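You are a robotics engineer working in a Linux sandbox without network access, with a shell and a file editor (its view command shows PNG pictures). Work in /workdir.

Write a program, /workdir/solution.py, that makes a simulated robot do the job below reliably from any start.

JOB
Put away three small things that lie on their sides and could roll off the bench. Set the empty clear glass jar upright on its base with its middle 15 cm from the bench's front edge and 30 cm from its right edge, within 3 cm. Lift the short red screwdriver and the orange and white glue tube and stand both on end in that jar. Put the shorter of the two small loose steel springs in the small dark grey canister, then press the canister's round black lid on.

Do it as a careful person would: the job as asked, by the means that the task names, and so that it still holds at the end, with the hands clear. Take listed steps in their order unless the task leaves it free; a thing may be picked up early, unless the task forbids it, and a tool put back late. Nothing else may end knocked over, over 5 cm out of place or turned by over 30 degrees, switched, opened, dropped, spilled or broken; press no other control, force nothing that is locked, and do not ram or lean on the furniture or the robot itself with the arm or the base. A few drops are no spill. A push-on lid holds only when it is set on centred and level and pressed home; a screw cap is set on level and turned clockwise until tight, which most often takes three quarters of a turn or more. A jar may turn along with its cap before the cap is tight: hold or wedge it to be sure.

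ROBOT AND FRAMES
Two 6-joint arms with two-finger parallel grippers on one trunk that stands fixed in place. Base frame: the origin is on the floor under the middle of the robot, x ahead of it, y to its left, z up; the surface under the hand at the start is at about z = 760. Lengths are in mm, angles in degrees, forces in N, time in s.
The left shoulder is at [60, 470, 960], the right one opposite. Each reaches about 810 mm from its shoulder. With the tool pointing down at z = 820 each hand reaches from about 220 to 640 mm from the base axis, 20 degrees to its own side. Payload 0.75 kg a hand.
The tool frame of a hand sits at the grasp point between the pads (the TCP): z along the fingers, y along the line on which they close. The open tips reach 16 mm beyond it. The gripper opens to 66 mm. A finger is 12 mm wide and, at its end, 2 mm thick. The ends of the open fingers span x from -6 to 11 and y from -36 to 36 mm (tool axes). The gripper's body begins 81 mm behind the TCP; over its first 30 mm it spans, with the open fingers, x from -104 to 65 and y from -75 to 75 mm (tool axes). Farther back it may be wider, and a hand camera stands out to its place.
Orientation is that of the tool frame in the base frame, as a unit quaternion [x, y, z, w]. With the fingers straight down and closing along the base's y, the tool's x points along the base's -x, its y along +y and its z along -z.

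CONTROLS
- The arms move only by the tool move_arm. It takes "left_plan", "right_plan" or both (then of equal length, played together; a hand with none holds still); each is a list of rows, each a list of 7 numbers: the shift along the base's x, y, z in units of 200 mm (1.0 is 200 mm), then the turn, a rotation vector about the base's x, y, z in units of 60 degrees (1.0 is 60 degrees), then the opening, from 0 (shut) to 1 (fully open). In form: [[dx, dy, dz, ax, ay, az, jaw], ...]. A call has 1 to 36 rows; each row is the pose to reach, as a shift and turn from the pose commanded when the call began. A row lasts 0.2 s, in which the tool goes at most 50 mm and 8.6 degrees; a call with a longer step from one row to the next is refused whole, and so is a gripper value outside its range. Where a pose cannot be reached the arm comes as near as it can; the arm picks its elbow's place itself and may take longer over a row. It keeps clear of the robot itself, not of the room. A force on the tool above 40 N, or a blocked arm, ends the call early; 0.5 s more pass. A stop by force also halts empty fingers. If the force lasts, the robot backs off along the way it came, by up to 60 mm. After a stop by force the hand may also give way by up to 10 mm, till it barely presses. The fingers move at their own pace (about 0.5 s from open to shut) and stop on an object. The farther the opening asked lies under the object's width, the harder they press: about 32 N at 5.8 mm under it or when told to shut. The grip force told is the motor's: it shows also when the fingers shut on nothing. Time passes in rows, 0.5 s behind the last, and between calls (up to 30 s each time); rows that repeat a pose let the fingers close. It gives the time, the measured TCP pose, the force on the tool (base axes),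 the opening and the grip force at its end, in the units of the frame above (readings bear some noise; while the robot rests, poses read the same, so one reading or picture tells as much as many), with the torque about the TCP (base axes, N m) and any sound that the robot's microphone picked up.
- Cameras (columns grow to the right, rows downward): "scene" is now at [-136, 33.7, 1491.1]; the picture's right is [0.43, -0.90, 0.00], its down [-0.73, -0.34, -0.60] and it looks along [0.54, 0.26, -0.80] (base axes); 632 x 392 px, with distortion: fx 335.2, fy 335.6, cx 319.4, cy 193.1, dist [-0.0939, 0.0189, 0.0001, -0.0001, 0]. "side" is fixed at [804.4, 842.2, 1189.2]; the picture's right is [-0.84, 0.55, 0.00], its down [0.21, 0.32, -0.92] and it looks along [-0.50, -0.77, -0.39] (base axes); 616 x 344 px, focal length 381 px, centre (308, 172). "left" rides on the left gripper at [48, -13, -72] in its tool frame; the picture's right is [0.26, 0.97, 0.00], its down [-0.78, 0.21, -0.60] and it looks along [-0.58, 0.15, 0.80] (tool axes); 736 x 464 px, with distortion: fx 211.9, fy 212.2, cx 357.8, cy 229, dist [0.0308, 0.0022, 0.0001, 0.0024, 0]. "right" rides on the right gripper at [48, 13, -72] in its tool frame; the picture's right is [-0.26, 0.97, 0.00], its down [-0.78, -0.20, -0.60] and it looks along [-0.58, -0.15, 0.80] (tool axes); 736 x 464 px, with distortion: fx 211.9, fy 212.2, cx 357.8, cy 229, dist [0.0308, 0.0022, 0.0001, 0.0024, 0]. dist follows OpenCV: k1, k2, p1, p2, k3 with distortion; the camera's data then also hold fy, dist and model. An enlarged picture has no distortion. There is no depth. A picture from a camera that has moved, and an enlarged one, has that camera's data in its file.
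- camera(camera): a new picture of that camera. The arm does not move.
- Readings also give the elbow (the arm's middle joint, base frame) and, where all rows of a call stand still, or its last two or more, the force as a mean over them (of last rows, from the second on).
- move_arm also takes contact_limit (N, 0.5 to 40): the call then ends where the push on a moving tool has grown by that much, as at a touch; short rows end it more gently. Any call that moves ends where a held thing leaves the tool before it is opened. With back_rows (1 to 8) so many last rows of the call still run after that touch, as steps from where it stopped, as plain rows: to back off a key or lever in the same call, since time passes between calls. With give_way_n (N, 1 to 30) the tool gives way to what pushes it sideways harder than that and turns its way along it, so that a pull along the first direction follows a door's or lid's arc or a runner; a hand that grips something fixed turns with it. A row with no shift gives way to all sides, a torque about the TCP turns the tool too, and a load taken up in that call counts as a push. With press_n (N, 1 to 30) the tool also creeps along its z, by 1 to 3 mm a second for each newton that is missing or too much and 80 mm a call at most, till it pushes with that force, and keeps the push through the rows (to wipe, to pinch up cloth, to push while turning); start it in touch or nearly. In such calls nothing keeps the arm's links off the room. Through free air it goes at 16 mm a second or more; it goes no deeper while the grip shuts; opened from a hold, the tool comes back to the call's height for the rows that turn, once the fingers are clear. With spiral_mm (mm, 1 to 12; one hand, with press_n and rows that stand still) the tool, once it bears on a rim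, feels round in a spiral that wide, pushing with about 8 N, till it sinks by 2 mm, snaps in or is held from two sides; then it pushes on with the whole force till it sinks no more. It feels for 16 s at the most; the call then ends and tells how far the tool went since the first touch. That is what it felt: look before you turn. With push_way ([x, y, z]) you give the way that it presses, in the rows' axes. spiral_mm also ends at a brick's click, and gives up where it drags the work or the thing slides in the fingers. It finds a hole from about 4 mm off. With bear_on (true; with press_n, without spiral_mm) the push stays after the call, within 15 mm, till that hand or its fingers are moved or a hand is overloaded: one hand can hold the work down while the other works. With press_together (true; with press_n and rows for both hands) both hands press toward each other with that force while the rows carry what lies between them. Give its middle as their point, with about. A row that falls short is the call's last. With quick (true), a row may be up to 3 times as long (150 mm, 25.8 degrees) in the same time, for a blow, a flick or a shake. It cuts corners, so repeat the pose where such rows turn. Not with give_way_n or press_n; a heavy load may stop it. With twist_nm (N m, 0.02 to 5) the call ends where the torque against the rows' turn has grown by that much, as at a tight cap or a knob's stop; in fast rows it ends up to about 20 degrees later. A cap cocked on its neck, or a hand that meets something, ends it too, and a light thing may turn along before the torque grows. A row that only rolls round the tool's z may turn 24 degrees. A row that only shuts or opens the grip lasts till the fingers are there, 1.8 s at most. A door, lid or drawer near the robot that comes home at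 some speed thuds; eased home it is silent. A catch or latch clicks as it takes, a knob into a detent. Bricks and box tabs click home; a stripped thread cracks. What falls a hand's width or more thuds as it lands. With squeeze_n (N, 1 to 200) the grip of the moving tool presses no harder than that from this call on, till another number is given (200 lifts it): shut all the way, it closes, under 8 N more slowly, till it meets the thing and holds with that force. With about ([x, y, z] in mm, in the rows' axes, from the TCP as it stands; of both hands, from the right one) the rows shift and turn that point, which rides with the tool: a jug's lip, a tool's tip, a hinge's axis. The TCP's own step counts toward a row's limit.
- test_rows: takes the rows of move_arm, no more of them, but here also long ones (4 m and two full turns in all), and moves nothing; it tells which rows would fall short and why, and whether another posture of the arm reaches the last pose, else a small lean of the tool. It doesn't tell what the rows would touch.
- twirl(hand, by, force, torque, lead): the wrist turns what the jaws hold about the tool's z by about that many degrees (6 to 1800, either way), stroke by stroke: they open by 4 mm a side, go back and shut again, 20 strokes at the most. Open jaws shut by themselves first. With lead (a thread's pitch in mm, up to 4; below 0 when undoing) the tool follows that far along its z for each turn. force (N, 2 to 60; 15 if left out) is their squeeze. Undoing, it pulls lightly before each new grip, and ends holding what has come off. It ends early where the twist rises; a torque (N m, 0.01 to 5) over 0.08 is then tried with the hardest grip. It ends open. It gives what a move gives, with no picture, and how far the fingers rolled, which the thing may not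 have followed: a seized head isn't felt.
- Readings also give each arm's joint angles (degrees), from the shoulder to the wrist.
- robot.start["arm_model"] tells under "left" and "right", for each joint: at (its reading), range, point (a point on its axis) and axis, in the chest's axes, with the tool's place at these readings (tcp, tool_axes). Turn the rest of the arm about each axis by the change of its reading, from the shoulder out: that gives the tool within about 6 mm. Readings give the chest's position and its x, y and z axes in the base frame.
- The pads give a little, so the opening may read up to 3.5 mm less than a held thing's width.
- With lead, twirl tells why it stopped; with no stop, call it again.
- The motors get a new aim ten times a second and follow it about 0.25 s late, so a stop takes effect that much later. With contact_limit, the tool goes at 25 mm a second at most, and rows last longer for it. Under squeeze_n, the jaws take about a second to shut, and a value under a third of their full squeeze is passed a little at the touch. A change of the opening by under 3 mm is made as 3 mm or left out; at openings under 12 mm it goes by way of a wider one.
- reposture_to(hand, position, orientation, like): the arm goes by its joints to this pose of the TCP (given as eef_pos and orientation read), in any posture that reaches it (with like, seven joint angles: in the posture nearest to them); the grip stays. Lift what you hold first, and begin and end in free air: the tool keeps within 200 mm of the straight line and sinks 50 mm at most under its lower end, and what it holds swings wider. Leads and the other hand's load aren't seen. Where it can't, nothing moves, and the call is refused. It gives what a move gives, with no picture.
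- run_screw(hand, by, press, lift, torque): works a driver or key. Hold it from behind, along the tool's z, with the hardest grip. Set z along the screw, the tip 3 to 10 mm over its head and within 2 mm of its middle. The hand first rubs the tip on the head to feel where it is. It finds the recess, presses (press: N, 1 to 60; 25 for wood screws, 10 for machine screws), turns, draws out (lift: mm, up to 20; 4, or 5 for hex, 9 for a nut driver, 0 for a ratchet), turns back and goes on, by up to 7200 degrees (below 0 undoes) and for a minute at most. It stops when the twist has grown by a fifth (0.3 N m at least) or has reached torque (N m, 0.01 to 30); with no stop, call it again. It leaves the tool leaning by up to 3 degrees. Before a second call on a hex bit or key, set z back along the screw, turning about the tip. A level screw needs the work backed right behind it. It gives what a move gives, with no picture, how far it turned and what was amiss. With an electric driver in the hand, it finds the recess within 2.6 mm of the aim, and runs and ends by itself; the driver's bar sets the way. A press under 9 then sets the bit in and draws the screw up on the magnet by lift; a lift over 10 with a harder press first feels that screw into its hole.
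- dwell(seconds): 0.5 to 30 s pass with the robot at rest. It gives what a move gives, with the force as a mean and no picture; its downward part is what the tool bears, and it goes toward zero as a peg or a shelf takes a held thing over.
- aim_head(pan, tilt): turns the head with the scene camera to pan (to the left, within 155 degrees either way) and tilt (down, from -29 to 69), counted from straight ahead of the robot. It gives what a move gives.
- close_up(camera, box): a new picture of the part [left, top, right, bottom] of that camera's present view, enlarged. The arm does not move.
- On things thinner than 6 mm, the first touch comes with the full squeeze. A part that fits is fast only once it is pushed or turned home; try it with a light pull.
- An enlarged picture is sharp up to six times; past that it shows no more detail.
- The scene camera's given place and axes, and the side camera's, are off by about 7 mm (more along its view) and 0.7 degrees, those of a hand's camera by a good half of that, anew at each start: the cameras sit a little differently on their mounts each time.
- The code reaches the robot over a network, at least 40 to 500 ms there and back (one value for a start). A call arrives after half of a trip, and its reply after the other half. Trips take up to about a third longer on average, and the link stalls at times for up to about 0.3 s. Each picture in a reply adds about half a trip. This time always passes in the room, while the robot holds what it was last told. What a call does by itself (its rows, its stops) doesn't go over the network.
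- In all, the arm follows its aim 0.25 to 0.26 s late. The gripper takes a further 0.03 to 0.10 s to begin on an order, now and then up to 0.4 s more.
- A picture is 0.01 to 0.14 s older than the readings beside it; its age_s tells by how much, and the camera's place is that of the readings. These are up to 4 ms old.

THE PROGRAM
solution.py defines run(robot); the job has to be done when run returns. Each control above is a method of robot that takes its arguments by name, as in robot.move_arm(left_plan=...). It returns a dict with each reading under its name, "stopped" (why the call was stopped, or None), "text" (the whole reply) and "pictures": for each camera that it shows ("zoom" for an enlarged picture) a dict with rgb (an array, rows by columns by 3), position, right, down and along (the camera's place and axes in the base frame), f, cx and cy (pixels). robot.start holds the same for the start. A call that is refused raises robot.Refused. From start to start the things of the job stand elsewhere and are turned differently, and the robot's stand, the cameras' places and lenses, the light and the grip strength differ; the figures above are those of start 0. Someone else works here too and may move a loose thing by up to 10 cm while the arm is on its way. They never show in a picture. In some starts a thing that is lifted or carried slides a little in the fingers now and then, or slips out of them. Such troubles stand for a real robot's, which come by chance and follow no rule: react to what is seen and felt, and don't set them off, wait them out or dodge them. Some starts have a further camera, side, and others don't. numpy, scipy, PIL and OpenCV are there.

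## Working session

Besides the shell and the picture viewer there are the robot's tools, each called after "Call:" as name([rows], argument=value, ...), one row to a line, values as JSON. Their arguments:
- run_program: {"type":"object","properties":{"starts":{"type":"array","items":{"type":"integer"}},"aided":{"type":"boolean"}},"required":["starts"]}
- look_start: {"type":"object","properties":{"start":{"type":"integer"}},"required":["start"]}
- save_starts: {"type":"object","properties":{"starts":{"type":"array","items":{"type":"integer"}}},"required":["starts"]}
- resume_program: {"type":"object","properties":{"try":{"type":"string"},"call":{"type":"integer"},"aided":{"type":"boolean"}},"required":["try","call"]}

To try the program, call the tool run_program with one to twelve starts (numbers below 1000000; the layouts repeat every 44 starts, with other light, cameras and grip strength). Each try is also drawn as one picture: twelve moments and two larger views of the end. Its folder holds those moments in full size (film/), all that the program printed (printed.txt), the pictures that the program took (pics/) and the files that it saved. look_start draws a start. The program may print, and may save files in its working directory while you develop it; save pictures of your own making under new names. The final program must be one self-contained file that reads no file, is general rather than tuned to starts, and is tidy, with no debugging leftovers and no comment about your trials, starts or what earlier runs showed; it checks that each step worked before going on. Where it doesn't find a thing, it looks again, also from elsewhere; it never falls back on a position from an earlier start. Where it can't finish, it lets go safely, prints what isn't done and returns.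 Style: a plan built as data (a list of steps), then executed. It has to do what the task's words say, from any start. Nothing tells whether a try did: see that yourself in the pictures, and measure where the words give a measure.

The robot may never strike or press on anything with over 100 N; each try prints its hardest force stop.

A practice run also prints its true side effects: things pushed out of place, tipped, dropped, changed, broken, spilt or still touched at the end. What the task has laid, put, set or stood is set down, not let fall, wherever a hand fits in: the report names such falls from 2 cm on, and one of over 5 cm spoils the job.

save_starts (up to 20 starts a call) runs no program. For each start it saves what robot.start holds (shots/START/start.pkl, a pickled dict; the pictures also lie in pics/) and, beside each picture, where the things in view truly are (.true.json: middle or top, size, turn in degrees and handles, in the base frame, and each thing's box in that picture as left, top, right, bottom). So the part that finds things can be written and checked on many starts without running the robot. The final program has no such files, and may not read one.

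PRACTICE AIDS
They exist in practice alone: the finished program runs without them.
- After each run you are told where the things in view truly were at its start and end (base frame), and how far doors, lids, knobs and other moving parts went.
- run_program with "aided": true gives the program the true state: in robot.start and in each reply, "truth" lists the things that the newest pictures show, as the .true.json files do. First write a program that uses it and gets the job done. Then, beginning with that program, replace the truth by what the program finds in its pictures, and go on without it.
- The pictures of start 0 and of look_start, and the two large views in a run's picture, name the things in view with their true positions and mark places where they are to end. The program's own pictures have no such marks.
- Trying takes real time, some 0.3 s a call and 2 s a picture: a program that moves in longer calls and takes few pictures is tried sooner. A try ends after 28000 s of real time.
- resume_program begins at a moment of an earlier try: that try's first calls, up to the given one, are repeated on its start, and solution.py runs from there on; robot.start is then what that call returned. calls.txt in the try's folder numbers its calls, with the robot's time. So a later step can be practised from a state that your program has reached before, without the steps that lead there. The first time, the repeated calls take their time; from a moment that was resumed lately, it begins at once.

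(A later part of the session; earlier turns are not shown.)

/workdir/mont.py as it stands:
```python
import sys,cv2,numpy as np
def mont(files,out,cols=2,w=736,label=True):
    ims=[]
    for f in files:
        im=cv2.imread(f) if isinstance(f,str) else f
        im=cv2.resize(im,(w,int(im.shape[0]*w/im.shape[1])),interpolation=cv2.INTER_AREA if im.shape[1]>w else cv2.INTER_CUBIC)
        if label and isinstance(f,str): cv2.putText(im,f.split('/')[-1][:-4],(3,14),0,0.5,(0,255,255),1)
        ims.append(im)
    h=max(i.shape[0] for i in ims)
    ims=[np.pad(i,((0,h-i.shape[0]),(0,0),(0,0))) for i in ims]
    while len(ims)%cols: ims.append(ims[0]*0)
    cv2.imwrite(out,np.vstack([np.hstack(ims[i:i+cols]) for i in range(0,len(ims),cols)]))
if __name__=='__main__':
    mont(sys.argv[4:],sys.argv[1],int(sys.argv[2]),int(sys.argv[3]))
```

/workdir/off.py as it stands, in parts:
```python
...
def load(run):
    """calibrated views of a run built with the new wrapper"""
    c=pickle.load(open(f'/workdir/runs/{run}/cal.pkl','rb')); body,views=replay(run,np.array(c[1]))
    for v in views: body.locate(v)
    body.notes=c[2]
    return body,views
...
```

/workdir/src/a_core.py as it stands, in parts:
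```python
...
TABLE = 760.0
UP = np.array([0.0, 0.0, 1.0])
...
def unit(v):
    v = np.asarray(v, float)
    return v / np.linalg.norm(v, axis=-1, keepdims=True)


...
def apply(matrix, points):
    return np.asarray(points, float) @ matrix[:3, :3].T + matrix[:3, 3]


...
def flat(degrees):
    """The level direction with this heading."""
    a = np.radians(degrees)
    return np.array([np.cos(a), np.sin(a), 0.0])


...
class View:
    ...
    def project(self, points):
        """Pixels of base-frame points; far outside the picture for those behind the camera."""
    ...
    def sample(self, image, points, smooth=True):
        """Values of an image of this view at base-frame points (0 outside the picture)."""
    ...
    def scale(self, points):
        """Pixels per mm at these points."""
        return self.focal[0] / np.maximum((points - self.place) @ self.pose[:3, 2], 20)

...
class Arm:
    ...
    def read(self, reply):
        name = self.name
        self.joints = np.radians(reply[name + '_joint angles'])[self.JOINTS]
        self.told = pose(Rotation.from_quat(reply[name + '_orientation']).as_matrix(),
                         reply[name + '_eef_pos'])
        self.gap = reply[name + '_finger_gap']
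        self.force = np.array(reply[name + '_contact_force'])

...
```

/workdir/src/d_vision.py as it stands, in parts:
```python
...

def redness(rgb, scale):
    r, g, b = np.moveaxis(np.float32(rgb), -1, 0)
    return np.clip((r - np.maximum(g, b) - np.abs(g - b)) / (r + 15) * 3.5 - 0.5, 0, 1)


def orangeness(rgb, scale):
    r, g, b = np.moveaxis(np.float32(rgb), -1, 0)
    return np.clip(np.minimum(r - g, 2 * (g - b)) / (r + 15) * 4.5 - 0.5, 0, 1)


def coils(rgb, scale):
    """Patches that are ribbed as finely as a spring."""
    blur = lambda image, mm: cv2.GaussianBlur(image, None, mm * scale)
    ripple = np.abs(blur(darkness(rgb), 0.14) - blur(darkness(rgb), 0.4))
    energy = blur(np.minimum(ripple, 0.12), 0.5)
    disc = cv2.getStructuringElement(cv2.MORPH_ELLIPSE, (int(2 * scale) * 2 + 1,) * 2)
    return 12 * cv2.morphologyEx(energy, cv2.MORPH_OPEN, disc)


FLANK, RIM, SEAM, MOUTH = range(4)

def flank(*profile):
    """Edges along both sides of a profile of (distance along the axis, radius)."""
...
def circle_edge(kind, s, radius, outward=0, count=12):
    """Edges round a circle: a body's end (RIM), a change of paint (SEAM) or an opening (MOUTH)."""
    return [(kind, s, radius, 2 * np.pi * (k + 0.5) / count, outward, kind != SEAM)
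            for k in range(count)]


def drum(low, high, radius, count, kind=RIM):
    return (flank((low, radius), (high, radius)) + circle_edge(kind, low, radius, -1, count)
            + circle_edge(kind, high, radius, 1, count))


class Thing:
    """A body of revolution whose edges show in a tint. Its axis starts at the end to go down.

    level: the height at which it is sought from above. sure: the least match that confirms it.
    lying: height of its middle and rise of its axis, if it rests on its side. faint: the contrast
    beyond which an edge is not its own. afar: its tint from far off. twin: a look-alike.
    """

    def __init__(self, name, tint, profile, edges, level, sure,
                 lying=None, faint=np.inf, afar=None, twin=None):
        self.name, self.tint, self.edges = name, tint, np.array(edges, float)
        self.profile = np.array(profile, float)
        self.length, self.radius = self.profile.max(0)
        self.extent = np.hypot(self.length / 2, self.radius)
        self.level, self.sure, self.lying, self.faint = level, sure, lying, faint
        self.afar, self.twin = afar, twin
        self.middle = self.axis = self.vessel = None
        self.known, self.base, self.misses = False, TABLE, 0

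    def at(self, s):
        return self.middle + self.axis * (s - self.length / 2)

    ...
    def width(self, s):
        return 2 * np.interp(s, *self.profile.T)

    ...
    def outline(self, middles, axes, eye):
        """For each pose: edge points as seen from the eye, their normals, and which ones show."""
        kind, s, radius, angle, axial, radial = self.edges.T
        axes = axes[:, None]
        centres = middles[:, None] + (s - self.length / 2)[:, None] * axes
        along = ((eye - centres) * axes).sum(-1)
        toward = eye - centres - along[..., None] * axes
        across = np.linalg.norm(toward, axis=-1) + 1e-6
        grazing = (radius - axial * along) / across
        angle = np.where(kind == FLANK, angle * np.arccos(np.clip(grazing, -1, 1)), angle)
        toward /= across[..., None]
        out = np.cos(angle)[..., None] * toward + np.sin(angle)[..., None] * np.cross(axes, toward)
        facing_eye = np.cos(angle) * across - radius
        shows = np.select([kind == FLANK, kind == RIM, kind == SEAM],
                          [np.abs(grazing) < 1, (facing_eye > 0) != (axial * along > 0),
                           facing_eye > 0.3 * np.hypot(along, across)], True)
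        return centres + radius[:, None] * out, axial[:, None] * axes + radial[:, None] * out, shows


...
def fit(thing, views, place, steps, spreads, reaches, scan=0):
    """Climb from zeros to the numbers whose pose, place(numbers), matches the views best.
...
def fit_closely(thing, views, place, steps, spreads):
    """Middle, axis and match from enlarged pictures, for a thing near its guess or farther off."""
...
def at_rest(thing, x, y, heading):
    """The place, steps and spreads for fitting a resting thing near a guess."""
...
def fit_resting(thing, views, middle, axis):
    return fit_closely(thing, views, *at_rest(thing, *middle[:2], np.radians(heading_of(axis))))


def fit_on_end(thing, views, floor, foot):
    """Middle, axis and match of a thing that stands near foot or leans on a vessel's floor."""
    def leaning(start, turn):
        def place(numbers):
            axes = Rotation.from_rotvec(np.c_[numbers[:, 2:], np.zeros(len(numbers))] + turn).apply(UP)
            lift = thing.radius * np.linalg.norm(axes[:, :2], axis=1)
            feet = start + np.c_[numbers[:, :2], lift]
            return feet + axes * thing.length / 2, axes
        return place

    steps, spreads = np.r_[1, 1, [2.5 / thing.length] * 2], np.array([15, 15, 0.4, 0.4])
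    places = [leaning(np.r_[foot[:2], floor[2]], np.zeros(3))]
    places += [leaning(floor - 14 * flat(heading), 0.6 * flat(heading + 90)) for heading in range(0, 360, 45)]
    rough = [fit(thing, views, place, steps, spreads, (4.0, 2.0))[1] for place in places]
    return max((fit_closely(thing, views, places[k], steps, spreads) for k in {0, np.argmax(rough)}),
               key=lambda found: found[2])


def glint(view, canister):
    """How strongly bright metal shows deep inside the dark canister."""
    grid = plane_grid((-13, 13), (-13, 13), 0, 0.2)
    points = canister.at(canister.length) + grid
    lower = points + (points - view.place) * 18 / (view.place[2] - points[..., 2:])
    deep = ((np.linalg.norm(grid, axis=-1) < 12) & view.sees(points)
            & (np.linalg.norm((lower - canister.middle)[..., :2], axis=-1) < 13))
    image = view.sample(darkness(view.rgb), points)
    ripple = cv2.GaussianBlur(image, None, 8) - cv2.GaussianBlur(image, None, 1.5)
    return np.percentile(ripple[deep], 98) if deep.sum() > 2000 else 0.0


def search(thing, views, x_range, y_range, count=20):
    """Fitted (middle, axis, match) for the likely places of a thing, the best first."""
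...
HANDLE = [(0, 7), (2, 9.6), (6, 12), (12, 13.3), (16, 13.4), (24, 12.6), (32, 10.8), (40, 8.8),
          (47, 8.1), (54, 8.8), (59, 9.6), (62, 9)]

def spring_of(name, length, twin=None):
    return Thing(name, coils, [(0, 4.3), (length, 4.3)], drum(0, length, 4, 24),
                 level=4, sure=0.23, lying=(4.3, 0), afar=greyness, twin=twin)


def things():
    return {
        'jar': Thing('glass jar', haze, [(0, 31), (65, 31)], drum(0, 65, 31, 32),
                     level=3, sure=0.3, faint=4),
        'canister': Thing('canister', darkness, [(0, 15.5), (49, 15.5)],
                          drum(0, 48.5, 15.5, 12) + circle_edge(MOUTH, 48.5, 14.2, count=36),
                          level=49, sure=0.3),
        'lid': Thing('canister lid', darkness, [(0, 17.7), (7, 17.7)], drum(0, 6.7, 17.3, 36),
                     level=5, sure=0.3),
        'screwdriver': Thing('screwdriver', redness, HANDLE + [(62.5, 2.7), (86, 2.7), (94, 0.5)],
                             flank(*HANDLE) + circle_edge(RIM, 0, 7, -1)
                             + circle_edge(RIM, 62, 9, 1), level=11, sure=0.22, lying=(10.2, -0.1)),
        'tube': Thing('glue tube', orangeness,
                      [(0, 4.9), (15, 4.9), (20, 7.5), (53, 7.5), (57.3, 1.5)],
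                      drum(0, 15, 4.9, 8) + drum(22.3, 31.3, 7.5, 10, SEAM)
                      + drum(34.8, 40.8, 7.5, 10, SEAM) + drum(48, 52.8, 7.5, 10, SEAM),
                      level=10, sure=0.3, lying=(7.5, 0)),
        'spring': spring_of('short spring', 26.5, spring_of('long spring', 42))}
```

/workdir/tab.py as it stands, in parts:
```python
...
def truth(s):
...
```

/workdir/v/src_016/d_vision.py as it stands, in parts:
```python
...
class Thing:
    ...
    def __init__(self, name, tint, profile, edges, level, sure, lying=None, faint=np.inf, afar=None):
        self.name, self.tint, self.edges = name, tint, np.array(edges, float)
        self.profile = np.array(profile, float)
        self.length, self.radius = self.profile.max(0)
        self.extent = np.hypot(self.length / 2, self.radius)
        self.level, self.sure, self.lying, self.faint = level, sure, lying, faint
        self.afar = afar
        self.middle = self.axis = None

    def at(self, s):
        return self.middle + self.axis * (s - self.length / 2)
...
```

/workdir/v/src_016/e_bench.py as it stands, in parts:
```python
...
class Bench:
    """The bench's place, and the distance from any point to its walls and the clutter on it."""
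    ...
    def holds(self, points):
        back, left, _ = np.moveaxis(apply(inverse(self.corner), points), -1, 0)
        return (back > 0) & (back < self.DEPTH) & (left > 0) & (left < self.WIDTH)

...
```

View /workdir/v/m.png

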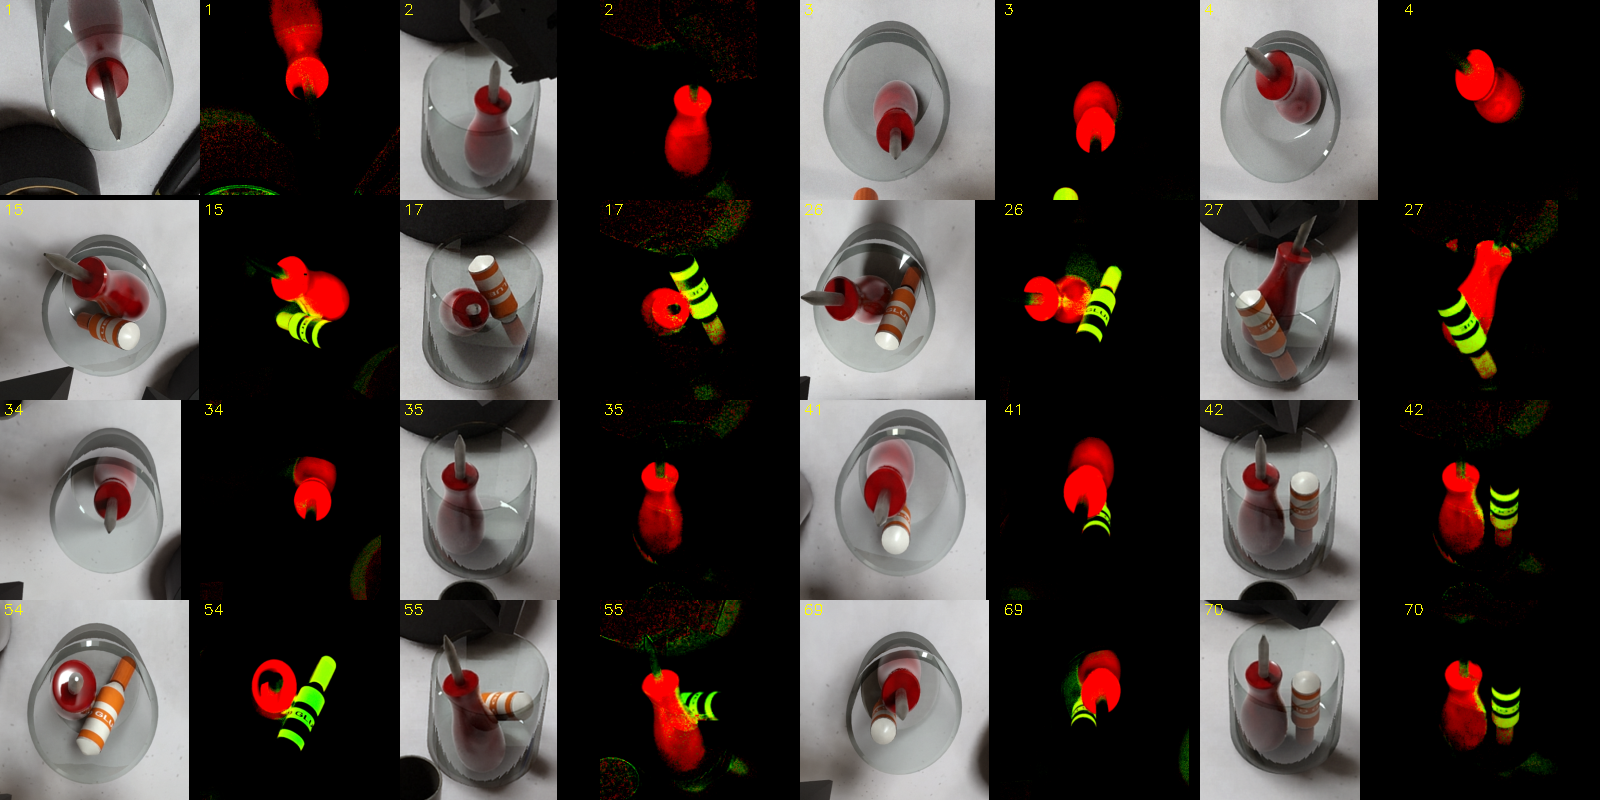

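```bash
cd /workdir && export OMP_NUM_THREADS=1 && cat > t37.py <<'E'
exec(open('off.py').read())
import re
out=pickle.load(open('v/injar.pkl','rb'))
T=things(); sd,tube,jar=T['screwdriver'],T['tube'],T['jar']
def pinkness(rgb,scale):
    r,g,b=np.moveaxis(np.float32(rgb),-1,0)
    return np.clip((r-np.maximum(g,b)-2*np.maximum(g-b,0))/(r+15)*10-0.5,0,1)+redness(rgb,scale)
def paleorange(rgb,scale):
    r,g,b=np.moveaxis(np.float32(rgb),-1,0)
    return np.clip(np.minimum(r-g,2.5*(g-b))/(r+15)*7-0.5,0,1)+orangeness(rgb,scale)
sd.tint=pinkness; tube.tint=paleorange
sd.edges=np.array(flank(*HANDLE)+circle_edge(RIM,0,7,-1)+circle_edge(MOUTH,60.5,9.4,count=24),float)
def on_end(thing,views,floor,foot):
    def leaning(start, turn):
        def place(numbers):
            axes = Rotation.from_rotvec(np.c_[numbers[:, 2:], np.zeros(len(numbers))] + turn).apply(UP)
            lift = thing.width(0)/2 * np.linalg.norm(axes[:, :2], axis=1)
            feet = start + np.c_[numbers[:, :2], lift]
            return feet + axes * thing.length / 2, axes
        return place
    steps, spreads = np.r_[1, 1, [2.5 / thing.length] * 2], np.array([15, 15, 0.4, 0.4])
    up=fit_closely(thing,views,lambda n:(np.r_[foot[:2],floor[2]+thing.length/2]+np.c_[n,0*n[:,0]],np.tile(UP,(len(n),1))),np.ones(2),np.full(2,15.))
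    places = [leaning(floor - 14 * flat(h)+a*flat(h+90), t * flat(h + 90)) for h in range(0, 360, 30) for t in (0.4,0.8) for a in (-10,0,10)]
    rough = [fit(thing, views, place, steps, spreads, (3.0,))[1] for place in places]
    le=max((fit_closely(thing, views, places[k], steps, spreads) for k in np.argsort(rough)[-2:]),key=lambda found: found[2])
    return up,le
for ks in [(1,2),(3,),(4,),(9,),(12,11),(16,17),(22,),(26,27),(29,30),(34,35),(39,),(41,42),(46,47),(52,),(54,55),(60,61),(65,66),(67,),(69,70)]:
    vs=[out[k][1] for k in ks]; t=vs[0].truth; J=np.array(t['glass jar']['centre'],float)
    m,_,sc=fit_resting(jar,vs[:1],J+[3,2,0],UP); o=(m-J)*[1,1,0]; s=f'{ks} jar {o[:2]} {sc:.2f}'
    for th,nm in ((sd,'short screwdriver'),(tube,'glue tube')):
        c=np.array(t[nm]['centre'],float); there=c[2]<815 and np.linalg.norm((c-J)[:2])<30
        t0=time.time(); up,le=on_end(th,vs,np.r_[m[:2],764],(c if there else J)+o+[1.5,-1.5,0])
        s+=f"\n    {nm[:6]} {180-t[nm]['tilt'] if there else 'absent'} up {up[2]:.2f} {(up[0]-c-o)[:2] if there else ''} lean {le[2]:.2f} {np.degrees(np.arccos(le[1][2])):.0f} {(le[0]-c-o) if there else ''} {time.time()-t0:.1f}s"
    print(s)
E
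python3 t37.py
```

```text
(1, 2) jar [-7.4 -3.3] 0.51
    short  0 up 0.35 [-0.3  0.1] lean 0.34 0 [-0.3  0.1  0. ] 3.1s
    glue t absent up 0.03  lean 0.07 32  2.3s
(3,) jar [-6.4 -2. ] 0.62
    short  0 up 0.34 [ 0.9 -0.2] lean 0.35 4 [ 1.6 -0.2  0.4] 2.0s
    glue t absent up 0.04  lean 0.11 16  1.7s
(4,) jar [-5.6 -2.7] 0.63
    short  27 up 0.30 [3.4 3. ] lean 0.44 29 [-0.9 -1.1 -1.5] 1.9s
    glue t absent up 0.01  lean 0.17 10  1.8s
(9,) jar [ 1.3 -0.5] 0.63
    short  0 up 0.36 [-0.5  0.5] lean 0.37 4 [-0.2  1.2  0.3] 1.9s
    glue t absent up 0.00  lean 0.11 18  1.6s
(12, 11) jar [ 0.3 -0.3] 0.42
    short  0 up 0.37 [-1.1 -1.3] lean 0.37 1 [-1.5 -1.5  0.1] 3.2s
    glue t absent up 0.01  lean 0.13 33  2.7s
(16, 17) jar [ 0.2 -0.6] 0.55
    short  36 up 0.15 [-6.3 -0.7] lean 0.42 38 [ 1.6 -0.2 -1.6] 2.8s
    glue t 33 up 0.11 [ 0.2 -1.7] lean 0.39 19 [-8.8 -6.5 -0.3] 2.5s
(22,) jar [ 0.9 -0.7] 0.63
    short  0 up 0.35 [0.3 0.9] lean 0.37 3 [0.6 1.8 0.3] 1.8s
    glue t absent up 0.05  lean 0.14 16  1.5s
(26, 27) jar [ 1.8 -0.3] 0.63
    short  24 up 0.21 [ 3.5 -3.7] lean 0.46 24 [-1.  -0.4 -0.3] 2.8s
    glue t 32 up 0.11 [-1. -6.] lean 0.41 33 [-2.5 -3.1 -2.4] 2.2s
(29, 30) jar [1.1 0.6] 0.62
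    short  24 up 0.25 [ 2.3 -2.2] lean 0.29 4 [ 2.4 -2.   1.3] 2.8s
    glue t 32 up 0.15 [ 5.3 -4.2] lean 0.38 32 [-2.4 -4.1 -2. ] 3.0s
(34, 35) jar [5.  3.3] 0.57
    short  0 up 0.38 [-1.2  0. ] lean 0.39 1 [-1.  -0.1  0.1] 3.1s
    glue t absent up 0.02  lean 0.09 23  2.3s
(39,) jar [4.2 2.7] 0.64
    short  0 up 0.33 [0.2 0.6] lean 0.32 5 [0.7 1.2 0.4] 1.6s
    glue t absent up 0.02  lean 0.09 17  1.2s
(41, 42) jar [4.1 2.7] 0.63
    short  0 up 0.35 [0. 0.] lean 0.35 14 [1.8 1.9 0.3] 3.2s
    glue t 0 up 0.29 [0.2 0.6] lean 0.23 5 [ 1.3  0.9 -2. ] 2.6s
(46, 47) jar [4.9 3.4] 0.59
    short  0 up 0.40 [-0.8 -0.7] lean 0.40 7 [ 0.4 -0.5  0.5] 3.2s
    glue t 0 up 0.25 [-1.  -0.2] lean 0.16 20 [ 3.5  9.6 -2.4] 2.4s
(52,) jar [ 2.7 -3. ] 0.65
    short  0 up 0.32 [0.2 9.2] lean 0.33 5 [0.5 1.6 0.4] 1.9s
    glue t absent up 0.07  lean 0.16 12  1.8s
(54, 55) jar [ 3.  -2.7] 0.62
    short  18 up 0.18 [0.1 4. ] lean 0.36 20 [ 0.5 -1.3 -0.4] 3.0s
    glue t 48 up 0.13 [0.2 5.2] lean 0.27 16 [1.7 5.  3.9] 2.6s
(60, 61) jar [ 3.1 -2.4] 0.65
    short  18 up 0.19 [0.  1.7] lean 0.32 21 [-0.2 -2.3 -0.5] 3.1s
    glue t 48 up 0.16 [4.  3.2] lean 0.32 21 [1.7 3.7 3.5] 2.6s
(65, 66) jar [8.5 0.2] 0.50
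    short  0 up 0.30 [-0.5  1.1] lean 0.34 14 [2.8 0.1 0.3] 3.1s
    glue t absent up 0.04  lean 0.13 23  2.8s
(67,) jar [8.8 0.6] 0.65
    short  0 up 0.41 [-0.6  0. ] lean 0.37 2 [-0.8  0.9  0.2] 1.7s
    glue t absent up 0.04  lean 0.21 3  1.6s
(69, 70) jar [9.1 1.5] 0.62
    short  0 up 0.30 [-0.9 -0.7] lean 0.29 5 [-0.7 -1.6  0.5] 3.0s
    glue t 0 up 0.28 [-0.9 -1.4] lean 0.21 23 [-2.8  3.6 -2.7] 2.8s
```

```bash
cd /workdir && export OMP_NUM_THREADS=1 && cat > t38.py <<'E'
exec(open('off.py').read())
import re
def pinkness(rgb,scale):
    r,g,b=np.moveaxis(np.float32(rgb),-1,0)
    return np.clip((r-np.maximum(g,b)-2*np.maximum(g-b,0))/(r+15)*10-0.5,0,1)+redness(rgb,scale)
def paleorange(rgb,scale):
    r,g,b=np.moveaxis(np.float32(rgb),-1,0)
    return np.clip(np.minimum(r-g,2.5*(g-b))/(r+15)*7-0.5,0,1)+orangeness(rgb,scale)
A=things(); B=things()
B['screwdriver'].tint=pinkness; B['tube'].tint=paleorange
B['screwdriver'].edges=np.array(flank(*HANDLE)+circle_edge(RIM,0,7,-1)+circle_edge(RIM,62,9,1),float)
B['canister'].edges=np.array(circle_edge(MOUTH,48.7,14.15,count=36)+circle_edge(MOUTH,48.7,15.3,count=36),float)
N={'screwdriver':'short screwdriver','tube':'glue tube','canister':'canister'}
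for run in sys.argv[1:]:
    body,views=load(run); V=[v for v in views if v.index<76 and (v.zoom or v.camera!='scene')]; tr={}
    for v in V: tr.update(v.truth)
    bench=Bench(V); low,high=bench.at(0,0),bench.at(570,800)
    for n in N:
        s=f'{run} {n:11}'
        for T in (A,B):
            f=[p for p in search(T[n],V,*np.c_[low,high][:2]) if bench.holds(p[0])]
            s+=f" | {(f[0][0]-tr[N[n]]['centre'])[:2]} {f[0][2]:.2f} {f[1][2]:.2f}"
        print(s)
    for v in views:
        for n in ('screwdriver','tube'):
            t=v.truth.get(N[n])
            if not v.zoom or v.camera=='scene' or not t or t['centre'][2]>775: continue
            c=np.array(t['centre'],float)
            if np.abs(v.project(c)/v.size-0.5).max()>0.12: continue
            s=f'   {v.index} {n:11}'; 
            hs=[(fit(A[n],[v],*at_rest(A[n],*c[:2],np.radians(h)),(4.,2.))[1],h) for h in range(0,360,20)]
            r=fit_resting(A[n],[v],c,flat(max(hs)[1])); r=fit_resting(A[n],[v],r[0],r[1]); q=fit_resting(B[n],[v],r[0]+[1,1,0],r[1])
            print(s,(r[0]-c)[:2],f'{r[2]:.2f} new',(q[0]-r[0])[:2],f'{q[2]:.2f} along {(q[0]-r[0])@r[1]:.1f}')
E
python3 t38.py 018_start44 018_start51 018_start68 018_start80 > v/o1.txt & python3 t38.py 018_start46 018_start48 018_start54 018_start73 > v/o2.txt; wait; cat v/o1.txt v/o2.txt
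```

```text
018_start44 screwdriver | [-6.7 -3.5] 0.53 0.25 | [-6.7 -3.5] 0.73 0.38
018_start44 tube        | [-7.5 -1. ] 0.58 0.28 | [-7.5 -1. ] 0.74 0.38
018_start44 canister    | [-6.2 -1.5] 0.51 0.29 | [-5.7 -1. ] 0.66 0.32
   104 screwdriver [-5.8 -4.5] 0.37 new [-0.4  0. ] 0.58 along -0.4
   107 screwdriver [-5.8 -4.4] 0.39 new [-0.3 -0.1] 0.55 along -0.3
   151 tube        [-7.4 -0.8] 0.50 new [-0.1 -0.1] 0.62 along 0.0
   154 tube        [-7.4 -0.6] 0.49 new [ 0.  -0.1] 0.60 along 0.1
   170 tube        [-11.6  -4.4] 0.50 new [0. 0.] 0.62 along 0.0
   176 tube        [-11.9  -4.4] 0.48 new [0.2 0. ] 0.60 along 0.2
   186 tube        [-12.1  -4.4] 0.48 new [0.1 0. ] 0.60 along 0.1
018_start51 screwdriver | [0.1 6. ] 0.47 0.26 | [-0.7  6. ] 0.67 0.40
018_start51 tube        | [-2.  9.] 0.43 0.21 | [-2.  9.] 0.62 0.32
018_start51 canister    | [4.  3.5] 0.64 0.29 | [4.5 3. ] 0.79 0.35
   104 screwdriver [-0.6  6. ] 0.44 new [0.2 0.1] 0.64 along 0.2
   106 screwdriver [-0.6  5.7] 0.40 new [0.  0.2] 0.59 along 0.0
   124 screwdriver [5.6 1.8] 0.35 new [-0.2  0.4] 0.63 along 0.2
   126 screwdriver [5.1 2.5] 0.31 new [0.4 0.2] 0.61 along 0.3
   171 tube        [-1.4  8.4] 0.51 new [0.1 0. ] 0.62 along 0.0
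   173 tube        [-1.3  8.3] 0.50 new [0. 0.] 0.60 along -0.0
   190 tube        [4.1 0.7] 0.49 new [-0.1  0. ] 0.59 along 0.0
   192 tube        [3.9 1. ] 0.46 new [0. 0.] 0.55 along 0.0
018_start68 screwdriver | [ 3.8 -4. ] 0.54 0.25 | [ 3.8 -4. ] 0.73 0.37
018_start68 tube        | [ 3.  -1.5] 0.56 0.27 | [ 3.  -1.5] 0.71 0.37
018_start68 canister    | [ 2.  -2.5] 0.70 0.33 | [ 2.7 -2.5] 0.79 0.39
   133 screwdriver [ 3.9 -3.8] 0.46 new [ 0. -0.] 0.67 along 0.0
   135 screwdriver [ 3.7 -3.8] 0.44 new [0. 0.] 0.67 along 0.0
   183 tube        [ 4.5 -1.1] 0.51 new [0. 0.] 0.61 along -0.0
   185 tube        [ 4.2 -0.7] 0.49 new [0. 0.] 0.58 along -0.0
   202 tube        [-3.3 -5. ] 0.47 new [-0.1  0.1] 0.57 along -0.0
   204 tube        [-3.9 -4.8] 0.46 new [0. 0.] 0.58 along 0.0
018_start80 screwdriver | [6.8 2.3] 0.53 0.25 | [6.8 2.3] 0.72 0.40
018_start80 tube        | [5.5 5.5] 0.49 0.25 | [5.5 5.5] 0.65 0.34
018_start80 canister    | [10.  2.] 0.60 0.30 | [9.5 1.3] 0.76 0.34
   105 screwdriver [6.3 2.5] 0.49 new [ 0.2 -0.1] 0.65 along 0.2
   108 screwdriver [6.3 2.7] 0.48 new [ 0.2 -0.1] 0.63 along 0.2
   127 screwdriver [7.2 0.3] 0.39 new [-0.2  0. ] 0.64 along -0.1
   129 screwdriver [7.2 0. ] 0.34 new [-0.2  0.3] 0.62 along 0.2
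   176 tube        [6.2 4.7] 0.50 new [-0.1  0. ] 0.61 along -0.0
   178 tube        [6.5 4.6] 0.49 new [0. 0.] 0.59 along -0.0
   196 tube        [ 6.4 -0.8] 0.49 new [-0.1 -0.1] 0.58 along -0.1
   198 tube        [ 6.4 -0.8] 0.46 new [0. 0.] 0.55 along 0.0
018_start46 screwdriver | [-1.2 -0.5] 0.53 0.23 | [-1.2 -0.5] 0.74 0.36
018_start46 tube        | [-2.5  2. ] 0.56 0.27 | [-2.  2.] 0.72 0.37
018_start46 canister    | [ 0.8 -0.3] 0.56 0.31 | [ 0.8 -0.2] 0.73 0.38
   106 screwdriver [-0.9 -0.5] 0.42 new [ 0.  -0.1] 0.66 along -0.0
   108 screwdriver [-0.5 -1. ] 0.41 new [-0.1  0.3] 0.64 along -0.0
   150 tube        [-1.8  2.6] 0.51 new [-0.1  0. ] 0.62 along -0.0
   152 tube        [-1.4  2.5] 0.50 new [-0.1  0. ] 0.60 along -0.0
   171 tube        [-2.8 -1.2] 0.49 new [-0.1  0.1] 0.59 along -0.0
   173 tube        [-2.8 -1.1] 0.47 new [0. 0.] 0.57 along 0.0
018_start48 screwdriver | [-0.4  0. ] 0.54 0.24 | [-0.2  0. ] 0.74 0.35
018_start48 tube        | [-1.5  3. ] 0.57 0.27 | [-1.5  3. ] 0.72 0.38
018_start48 canister    | [1.8 0.5] 0.59 0.28 | [ 1.  -0.2] 0.81 0.37
   104 screwdriver [-0.3 -0.1] 0.40 new [ 0.1 -0.1] 0.64 along 0.1
   106 screwdriver [-0.7 -0.8] 0.37 new [-0.2  0.4] 0.61 along -0.1
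   152 tube        [-0.2  3.5] 0.51 new [0. 0.] 0.62 along -0.0
   155 tube        [-0.6  3.5] 0.49 new [-0.1 -0.1] 0.60 along 0.0
   174 tube        [-3.6 -1.9] 0.49 new [ 0.1 -0.1] 0.60 along 0.0
   176 tube        [-3.8 -1.8] 0.47 new [-0.  -0.1] 0.59 along -0.1Traceback (most recent call last):
  File "/workdir/t38.py", line 17, in <module>
    bench=Bench(V); low,high=bench.at(0,0),bench.at(570,800)
  File "/workdir/src/e_bench.py", line 41, in __init__
    self.corner = find_corner(views)
                  ~~~~~~~~~~~^^^^^^^
  File "/workdir/src/e_bench.py", line 8, in find_corner
    light = -cv2.GaussianBlur(darkness(top_view(views, grid)[0]), None, 0.8)
                                       ~~~~~~~~^^^^^^^^^^^^^
  File "/workdir/src/d_vision.py", line 212, in top_view
    running = np.cumsum(np.take_along_axis(weights, order, 0), 0)
                        ~~~~~~~~~~~~~~~~~~^^^^^^^^^^^^^^^^^^^
    return arr[_make_along_axis_idx(arr_shape, indices, axis)]
           ~~~^^^^^^^^^^^^^^^^^^^^^^^^^^^^^^^^^^^^^^^^^^^^^^^^
IndexError: index 0 is out of bounds for axis 0 with size 0
```

```bash
cd /workdir && export OMP_NUM_THREADS=1 && cat > t39.py <<'E'
exec(open('off.py').read())
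A=things(); sp=A['spring']
for run in sys.argv[1:]:
    try: body,views=load(run)
    except Exception as e: print(run,'no',e); continue
    for v in views:
        for n in ('short spring','long spring'):
            t=v.truth.get(n)
            if not v.zoom or v.camera=='scene' or not t or t['centre'][2]>770: continue
            c=np.array(t['centre'],float)
            if np.abs(v.project(c)/v.size-0.5).max()>0.3: continue
            hs=[(fit(sp,[v],*at_rest(sp,*c[:2],np.radians(h)),(4.,2.))[1],h) for h in range(0,180,20)]
            m,a,sc=fit_resting(sp,[v],c,flat(max(hs)[1])); m,a,sc=fit_resting(sp,[v],m,a)
            im=sp.tint(v.rgb,v.scale(m)); s=np.arange(-24,24.1,2)
            p=v.sample(im,m+s[:,None]*a)
            print(run[2:],v.index,n[:5],f'{sc:.2f} {v.scale(m):.1f}px',''.join(str(min(int(x*10),9)) for x in p), f'{max(p[:4].mean(),p[-4:].mean())/p[8:-8].mean():.2f}',f'{max(p[2:5].mean(),p[-5:-2].mean())/p[8:-8].mean():.2f}')
E
python3 t39.py 018_start46 018_start48 018_start51 015_start0 015_start7 > v/o1.txt & python3 t39.py 018_start68 018_start80 015_start24 015_start36 016_start0 016_start11 > v/o2.txt; wait; cat v/o1.txt v/o2.txt
```

```text
8_start46 134 short 0.03 0.8px 0001111000000000000000000 1.25 2.44
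8_start46 134 long  0.21 1.2px 7885787887677788879920000 0.96 0.93
8_start46 145 short 0.12 1.0px 2133345555333334554443210 0.66 0.92
8_start46 145 long  0.23 1.3px 1389999988899888899999952 0.85 1.24
8_start46 222 short 0.00 1.2px 1011111111110000000000002 1.26 1.33
8_start46 222 long  0.23 1.5px 3332799999310022346761000 0.84 1.16
8_start46 234 long  0.23 1.4px 5789999988898776889999832 0.96 1.26
8_start46 237 short 0.46 7.8px 4233789999999999999910022 0.28 0.36
8_start46 240 short 0.46 7.9px 2112399999999999999410000 0.16 0.20
8_start46 242 short 0.46 8.9px 3322499999999999999510001 0.21 0.23
8_start48 132 short 0.00 0.8px 0000000000010000000000000 0.80 0.74
8_start48 132 long  0.13 1.0px 2222222222222233444420000 0.83 0.86
8_start48 147 long  0.25 1.4px 5789999999999999899999975 0.93 1.21
8_start48 245 short 0.47 7.7px 4223599999999999999910123 0.26 0.31
8_start48 248 short 0.36 7.8px 1224999999999999999930022 0.22 0.45
8_start48 250 short 0.30 8.9px 0113999999999999999990022 0.15 0.45
8_start48 272 short 0.40 6.5px 0223689999999999999961222 0.19 0.36
8_start48 275 short 0.44 7.9px 3233499999999999999300001 0.24 0.28
8_start48 277 short 0.44 8.8px 2222499999999999999400001 0.18 0.23
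8_start51 237 short 0.40 6.5px 4445799999999999999910011 0.39 0.48
8_start51 240 short 0.37 7.8px 3448999999999999999900022 0.40 0.57
8_start51 242 short 0.33 8.9px 1246999999999999999970122 0.28 0.51
8_start51 262 short 0.41 6.4px 4344689999999999999911111 0.35 0.41
8_start51 265 short 0.41 7.7px 2222499999999999999400001 0.22 0.26
8_start51 268 short 0.43 8.9px 4322799999999999999600010 0.26 0.34
8_start51 288 short 0.41 7.6px 0023499999999999999993444 0.35 0.50
8_start51 290 short 0.41 8.8px 0033799999999999999995553 0.38 0.57
5_start0 123 short 0.00 0.8px 0001100000000000000000000 1.38 2.56
5_start0 123 long  0.00 1.1px 0000000000000001455200000 0.61 0.65
5_start0 129 long  0.00 1.3px 1112244433344433333332133 0.75 0.65
5_start0 201 short 0.43 6.4px 5234599999999999999900012 0.32 0.32
5_start0 204 short 0.35 7.7px 3344899999999999999920011 0.31 0.46
5_start0 206 short 0.36 8.9px 2123688999999999999940022 0.20 0.31
8_start68 165 short 0.01 0.8px 0000000000000000000000000 0.74 0.89
8_start68 165 long  0.04 1.1px 0000012210000000000000000 1.51 1.43
8_start68 178 short 0.04 0.9px 0001111211110011111100000 0.73 0.81
8_start68 178 long  0.17 1.4px 6778999988887677777777621 1.00 1.10
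8_start68 246 short 0.43 7.6px 3223689999999999999910012 0.23 0.33
8_start68 249 short 0.45 7.5px 2222499999999999999400001 0.21 0.25
8_start68 256 short 0.44 8.1px 3233499999999999999300001 0.25 0.28
8_start68 259 short 0.45 8.9px 2222499999999999999410000 0.18 0.23
8_start68 280 short 0.36 7.8px 0013499999999999999996664 0.49 0.62
8_start68 282 short 0.34 8.8px 0113699999999999999988663 0.52 0.62
8_start68 341 long  0.00 2.2px 3332344332233333334445555 1.80 1.70
8_start80 148 short 0.08 0.9px 0111112110110012111112011 1.29 1.17
8_start80 237 short 0.43 7.9px 0333689999999999999910012 0.19 0.33
8_start80 240 short 0.45 7.8px 2221399999999999999510001 0.17 0.20
8_start80 242 short 0.46 8.9px 3222499999999999999610000 0.20 0.23
5_start24 90 long  0.25 1.5px 9999999976667999987999741 1.39 1.41
5_start24 126 short 0.12 1.1px 0133333332111222223333321 1.11 1.72
5_start24 126 long  0.21 1.4px 1110369999955778899999999 1.41 1.35
5_start24 207 long  0.26 1.4px 1101599999988776768999999 1.36 1.31
5_start24 288 long  0.26 1.5px 1114999999957657999999999 1.46 1.46
5_start24 369 long  0.23 1.5px 1136799986445655889999999 1.68 1.72
5_start24 371 long  0.22 1.5px 2699999998877877999999952 0.87 1.24
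5_start24 372 short 0.08 0.9px 0011211111112222222222100 0.64 1.04
5_start24 372 long  0.21 1.3px 9999988876766677888999530 1.29 1.25
5_start24 378 short 0.00 1.0px 0011110000000000000000000 1.61 2.61
5_start24 378 long  -0.00 1.5px 4443312221122234322112137 1.48 1.41
5_start24 381 long  0.22 1.6px 2688888888777789998888854 0.83 1.07
5_start36 122 short 0.12 1.1px 0000222333444323444332221 0.55 0.74
5_start36 122 long  0.22 1.7px 9999999866545667999997521 1.51 1.57
5_start36 203 short 0.14 1.1px 0000123224666434444433211 0.43 0.65
5_start36 203 long  0.22 1.6px 7999999887655678888788511 1.30 1.36
5_start36 284 short 0.16 1.1px 0000222234335555555533211 0.41 0.65
5_start36 284 long  0.22 1.6px 1599999997665688999999741 0.90 1.31
5_start36 365 long  0.20 1.6px 1378899988865587888888641 0.70 1.10
6_start0 163 short 0.00 0.8px 0000000000000000000000001 3.48 1.05
6_start0 163 long  0.16 1.1px 1235444555666556666666555 0.99 1.06
6_start0 245 short 0.43 6.5px 4223699999999999999910011 0.24 0.31
6_start0 248 short 0.38 7.6px 3445999999999999999910011 0.39 0.56
6_start0 250 short 0.36 8.9px 3223799999999999999980022 0.25 0.38
```

```bash
cd /workdir && export OMP_NUM_THREADS=1 && cat > t40.py <<'E'
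exec(open('off.py').read())
can=things()['canister']; can.edges=np.array(circle_edge(MOUTH,48.7,14.15,count=36)+circle_edge(MOUTH,48.7,15.3,count=36),float)
for run in sorted(glob.glob('runs/018_start*')+glob.glob('runs/021_start*')+glob.glob('runs/017_start*')):
    run=run[5:]
    body,views=load(run); s=run
    for v in views:
        t=v.truth.get('canister'); l=v.truth.get('canister lid'); p=v.truth.get('short spring')
        if not v.zoom or v.camera=='scene' or not t or t['tilt']>5: continue
        c=np.array(t['centre'],float)
        if np.abs(v.project(c)/v.size-0.5).max()>0.25: continue
        if l and np.linalg.norm((l['centre']-c)[:2])<12 and l['centre'][2]<825: continue
        can.middle,can.axis,sc=fit_resting(can,[v],np.r_[c[:2],784.5],UP)
        inside=bool(p) and np.linalg.norm((p['centre']-c)[:2])<12 and p['centre'][2]<785
        near=bool(p) and np.linalg.norm((p['centre']-c))<90
        s+=f" [{v.index} {'IN' if inside else 'held' if near else 'empty'} {np.degrees(np.arccos(unit(v.place-can.at(49))[2])):.0f}deg fit {sc:.2f} g {glint(v,can):.2f}]"
    print(s)
E
python3 t40.py
```

```text
017_start0 [87 empty 6deg fit 0.60 g 0.10]
017_start11 [88 empty 27deg fit 0.61 g 0.26]
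017_start24 [94 empty 49deg fit 0.68 g 0.00]
017_start36 [86 empty 64deg fit 0.25 g 0.00] [88 empty 51deg fit 0.64 g 0.00]
017_start4 [86 empty 52deg fit 0.54 g 0.00] [88 empty 15deg fit 0.63 g 0.12]
017_start7 [90 empty 34deg fit 0.69 g 0.21]
018_start44
018_start46 [274 held 30deg fit 0.62 g 0.06] [283 held 58deg fit 0.32 g 0.00] [289 IN 7deg fit 0.56 g 0.83] [290 IN 7deg fit 0.56 g 0.86] [304 IN 8deg fit 0.64 g 0.72]
018_start48 [206 empty 46deg fit 0.00 g 0.00] [220 empty 45deg fit 0.00 g 0.00] [309 held 38deg fit 0.65 g 0.14] [317 held 59deg fit 0.38 g 0.00] [323 IN 31deg fit 0.61 g 1.00] [324 IN 31deg fit 0.61 g 1.07] [337 IN 18deg fit 0.62 g 0.96]
018_start51 [319 held 18deg fit 0.58 g 0.58] [325 held 46deg fit 0.51 g 0.00] [331 IN 5deg fit 0.59 g 1.51] [332 IN 5deg fit 0.59 g 1.47] [346 IN 30deg fit 0.57 g 1.81]
018_start54
018_start68 [314 held 23deg fit 0.65 g 0.26] [319 held 44deg fit 0.37 g 0.00] [325 IN 4deg fit 0.57 g 1.59] [326 IN 4deg fit 0.57 g 1.59] [343 IN 56deg fit 0.55 g 0.00]
018_start73
018_start80 [273 held 36deg fit 0.63 g 0.24] [282 held 55deg fit 0.28 g 0.00] [288 IN 3deg fit 0.57 g 1.05] [289 IN 3deg fit 0.57 g 1.05] [304 IN 44deg fit 0.63 g 1.10]
021_start48 [103 empty 15deg fit 0.63 g 0.11]
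021_start51 [101 empty 32deg fit 0.60 g 0.20] [139 empty 7deg fit 0.58 g 0.45]
021_start54 [102 empty 32deg fit 0.68 g 0.05]
021_start68 [103 empty 57deg fit 0.57 g 0.00] [145 empty 9deg fit 0.59 g 0.34] [149 empty 23deg fit 0.68 g 0.05]
021_start73 [102 empty 15deg fit 0.66 g 0.06] [180 empty 15deg fit 0.69 g 0.05] [229 empty 14deg fit 0.71 g 0.07] [269 empty 14deg fit 0.72 g 0.07] [311 empty 14deg fit 0.72 g 0.07] [350 empty 18deg fit 0.72 g 0.06]
021_start80 [100 empty 53deg fit 0.66 g 0.00]
```

```bash
cd /workdir && cp -r src v/src_021 && python3 - <<'E'
import re
def sub(f,old,new,count=1):
    s=open(f).read(); assert s.count(old)>=1,(f,old); assert count!=1 or s.count(old)==1,(f,old,s.count(old)); open(f,'w').write(s.replace(old,new))
def cut(f,start,end,new):
    s=open(f).read(); i=s.index(start); j=s.index(end,i) if end else len(s); open(f,'w').write(s[:i]+new+s[j:])
D='src/d_vision.py'
cut(D,'def redness','def coils','''def vividness(pale, strong):
    """Adds up two measures of a colour: one that is met through glass or glare, and a strict one."""
    return np.clip(pale - 0.5, 0, 1) + np.clip(strong - 0.5, 0, 1)


def redness(rgb, scale):
    r, g, b = np.moveaxis(rgb / (np.float32(rgb[..., :1]) + 15), -1, 0)
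    excess = r - np.maximum(g, b)
    return vividness(10 * (excess - 2 * np.maximum(g - b, 0)), 3.5 * (excess - np.abs(g - b)))


def orangeness(rgb, scale):
    r, g, b = np.moveaxis(rgb / (np.float32(rgb[..., :1]) + 15), -1, 0)
    return vividness(7 * np.minimum(r - g, 2.5 * (g - b)), 4.5 * np.minimum(r - g, 2 * (g - b)))


''')
sub(D,"FLANK, RIM, SEAM, MOUTH = range(4)","FLANK, RIM, SEAM, FACE = range(4)")
sub(D,"a change of paint (SEAM) or an opening (MOUTH)","a change of paint (SEAM) or a top (FACE)")
cut(D,"def drum(","class Thing",'''def drum(low, high, radius, count, kind=RIM):
    return (flank((low, radius), (high, radius)) + circle_edge(kind, low, radius, -1, count)
            + circle_edge(kind, high, radius, 1, count))


''')
cut(D,"    level: the height at which","        self.name, self.tint",'''    level: the height at which it is sought from above. sure: the least match that confirms it.
    lying: height of its middle and rise of its axis, if it rests on its side. faint: the contrast
    beyond which an edge is not its own. afar: its tint from far off, if that is another.
    """

    def __init__(self, name, tint, profile, edges, level, sure=0.3, lying=None, faint=np.inf, afar=None):
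''')
sub(D,'''        self.afar, self.twin = afar, twin
        self.middle = self.axis = self.vessel = None
        self.known, self.base, self.misses = False, TABLE, 0
''','''        self.afar = afar
        self.middle = self.axis = self.vessel = None
        self.known, self.passed, self.base, self.misses = False, False, TABLE, 0
''')
sub(D,'''        facing_eye = np.cos(angle) * across - radius
''','''        facing_eye, distance = np.cos(angle) * across - radius, np.hypot(along, across)
''')
sub(D,"facing_eye > 0.3 * np.hypot(along, across)], True)","facing_eye > 0.3 * distance], along > 0.15 * distance)")
cut(D,"def fit_on_end","def glint",'''def fit_on_end(thing, views, floor):
    """Middle, axis and match of a thing in a jar: upright, unless it matches far better leaning."""
    def standing(foot, tilt):
        def place(numbers):
            tilts = np.tile(tilt, (len(numbers), 1))
            tilts[:, :numbers.shape[1] - 2] += numbers[:, 2:]
            axes = Rotation.from_rotvec(tilts).apply(UP)
            lift = thing.width(0) / 2 * np.linalg.norm(axes[:, :2], axis=1)
            return foot + np.c_[numbers[:, :2], lift] + axes * thing.length / 2, axes
        return place

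    def best(places, count):
        scales = np.r_[1, 1, [2.5 / thing.length] * 2][:count], np.array([15, 15, 0.4, 0.4])[:count]
        places.sort(key=lambda place: -fit(thing, views, place, *scales, (2.5,))[1])
        return max((fit_closely(thing, views, place, *scales) for place in places[:4]),
                   key=lambda found: found[2])

    ways = [(flat(heading), flat(heading + 90)) for heading in range(0, 360, 30)]
    upright = best([standing(floor + way * far, 0 * UP) for way, _ in ways for far in (7, 15)], 2)
    leaning = best([standing(floor - way * back + side * aside, side * tilt) for way, side in ways
                    for back, tilt in ((8, 0.4), (16, 0.6), (20, 0.85)) for aside in (-11, 0, 11)], 4)
    return upright if upright[2] > 0.8 * leaning[2] else leaning


def runs_on(view, thing, middle, axis):
    """Whether the thing's tint goes on beyond one of its ends, as that of a longer one does."""
    image = thing.tint(view.rgb, view.scale(middle))
    mean = lambda low, high: view.sample(image, middle + np.linspace(low, high, 9)[:, None] * axis).mean()
    end = thing.length / 2
    return max(mean(end + 3, end + 7), mean(-end - 7, -end - 3)) > 0.8 * mean(5 - end, end - 5)


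''')
cut(D,"def spring_of",None,'''def things():
    return {
        'jar': Thing('glass jar', haze, [(0, 31), (65, 31)], drum(0, 65, 31, 32), level=3, faint=4),
        'canister': Thing('canister', darkness, [(0, 15.5), (49, 15.5)],
                          circle_edge(FACE, 48.7, 14.15, count=36)
                          + circle_edge(FACE, 48.7, 15.3, count=36), level=49),
        'lid': Thing('canister lid', darkness, [(0, 17.7), (7, 17.7)], drum(0, 6.7, 17.3, 36), level=5),
        'screwdriver': Thing('screwdriver', redness, HANDLE + [(62.5, 2.7), (86, 2.7), (94, 0.5)],
                             flank(*HANDLE) + circle_edge(RIM, 0, 7, -1) + circle_edge(RIM, 62, 9, 1)
                             + circle_edge(FACE, 60.5, 9.4, count=18), level=11, lying=(10.2, -0.1)),
        'tube': Thing('glue tube', orangeness, [(0, 4.9), (15, 4.9), (20, 7.5), (53, 7.5), (57.3, 1.5)],
                      drum(0, 15, 4.9, 8) + drum(22.3, 31.3, 7.5, 10, SEAM)
                      + drum(34.8, 40.8, 7.5, 10, SEAM) + drum(48, 52.8, 7.5, 10, SEAM),
                      level=10, lying=(7.5, 0)),
        'spring': Thing('short spring', coils, [(0, 4.3), (26.5, 4.3)], drum(0, 26.5, 4, 24),
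                        level=4, sure=0.2, lying=(4.3, 0), afar=greyness)}
''')
E
export OMP_NUM_THREADS=1; cat > t37.py <<'E'
exec(open('off.py').read())
out=pickle.load(open('v/injar.pkl','rb'))
T=things(); sd,tube,jar=T['screwdriver'],T['tube'],T['jar']
for ks in [(1,2),(3,),(4,),(9,),(12,11),(16,17),(22,),(26,27),(29,30),(34,35),(39,),(41,42),(46,47),(52,),(54,55),(60,61),(65,66),(67,),(69,70)][int(sys.argv[1])::2]:
    vs=[out[k][1] for k in ks]; t=vs[0].truth; J=np.array(t['glass jar']['centre'],float)
    m,_,sc=fit_resting(jar,vs[:1],J+[3,2,0],UP); o=(m-J)*[1,1,0]; s=f'{ks}'
    for th,nm in ((sd,'short screwdriver'),(tube,'glue tube')):
        c=np.array(t[nm]['centre'],float); there=c[2]<815 and np.linalg.norm((c-J)[:2])<30
        t0=time.time(); le=fit_on_end(th,vs,np.r_[m[:2],764])
        s+=f"  | {nm[:6]} {180-t[nm]['tilt'] if there else 'absent'}: {le[2]:.2f} {np.degrees(np.arccos(le[1][2])):.0f} {(le[0]-c-o) if there else ''} {time.time()-t0:.1f}s"
    print(s)
E
python3 t37.py 0 > v/o1.txt & python3 t37.py 1 > v/o2.txt; wait; cat v/o1.txt v/o2.txt
```

```text
(1, 2)  | short  0: 0.35 0 [-0.4 -0.3  0. ] 6.2s  | glue t absent: 0.07 31  4.0s
(4,)  | short  27: 0.37 0 [3.8 4.1 1. ] 4.4s  | glue t absent: 0.20 10  3.5s
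(12, 11)  | short  0: 0.37 0 [-1.  -1.5  0. ] 6.6s  | glue t absent: 0.11 32  5.3s
(22,)  | short  0: 0.34 0 [0.2 0.9 0. ] 4.6s  | glue t absent: 0.18 17  3.3s
(29, 30)  | short  24: 0.40 23 [-0.3 -0.6 -0. ] 6.3s  | glue t 32: 0.39 32 [-2.2 -4.3 -2.1] 5.7s
(39,)  | short  0: 0.29 0 [ 0. -0.  0.] 4.4s  | glue t absent: 0.09 13  3.4s
(46, 47)  | short  0: 0.39 0 [-0.9 -0.5  0. ] 6.1s  | glue t 0: 0.25 0 [-1.  -0.2 -2.4] 6.0s
(54, 55)  | short  18: 0.35 20 [ 0.1 -1.7 -0.5] 6.1s  | glue t 48: 0.28 16 [2.9 6.8 3.9] 5.1s
(65, 66)  | short  0: 0.29 0 [-0.4  0.9  0. ] 6.5s  | glue t absent: 0.13 23  5.6s
(69, 70)  | short  0: 0.30 0 [-1.  -0.7  0. ] 6.2s  | glue t 0: 0.29 0 [-0.8 -1.4 -2.4] 5.7s
(3,)  | short  0: 0.33 0 [ 0.9 -0.2  0. ] 3.9s  | glue t absent: 0.15 14  2.9s
(9,)  | short  0: 0.35 0 [-0.5  0.3  0. ] 4.3s  | glue t absent: 0.14 18  3.3s
(16, 17)  | short  36: 0.43 38 [ 1.5 -0.1 -1.7] 6.1s  | glue t 33: 0.43 19 [-9.3 -6.8 -0.3] 5.7s
(26, 27)  | short  24: 0.46 24 [-1.1 -0.4 -0.3] 5.7s  | glue t 32: 0.41 33 [-2.4 -3.  -2.3] 5.3s
(34, 35)  | short  0: 0.37 0 [-1.1  0.   0. ] 6.5s  | glue t absent: 0.11 23  5.2s
(41, 42)  | short  0: 0.34 0 [-0.1  0.   0. ] 5.5s  | glue t 0: 0.29 0 [ 0.2  0.5 -2.4] 4.9s
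(52,)  | short  0: 0.30 0 [0.8 9.3 0. ] 3.9s  | glue t absent: 0.14 12  2.9s
(60, 61)  | short  18: 0.32 21 [-0.3 -2.4 -0.6] 6.2s  | glue t 48: 0.32 21 [1.6 3.7 3.5] 6.5s
(67,)  | short  0: 0.39 0 [-0.5  0.2  0. ] 4.1s  | glue t absent: 0.30 7  4.0s
```

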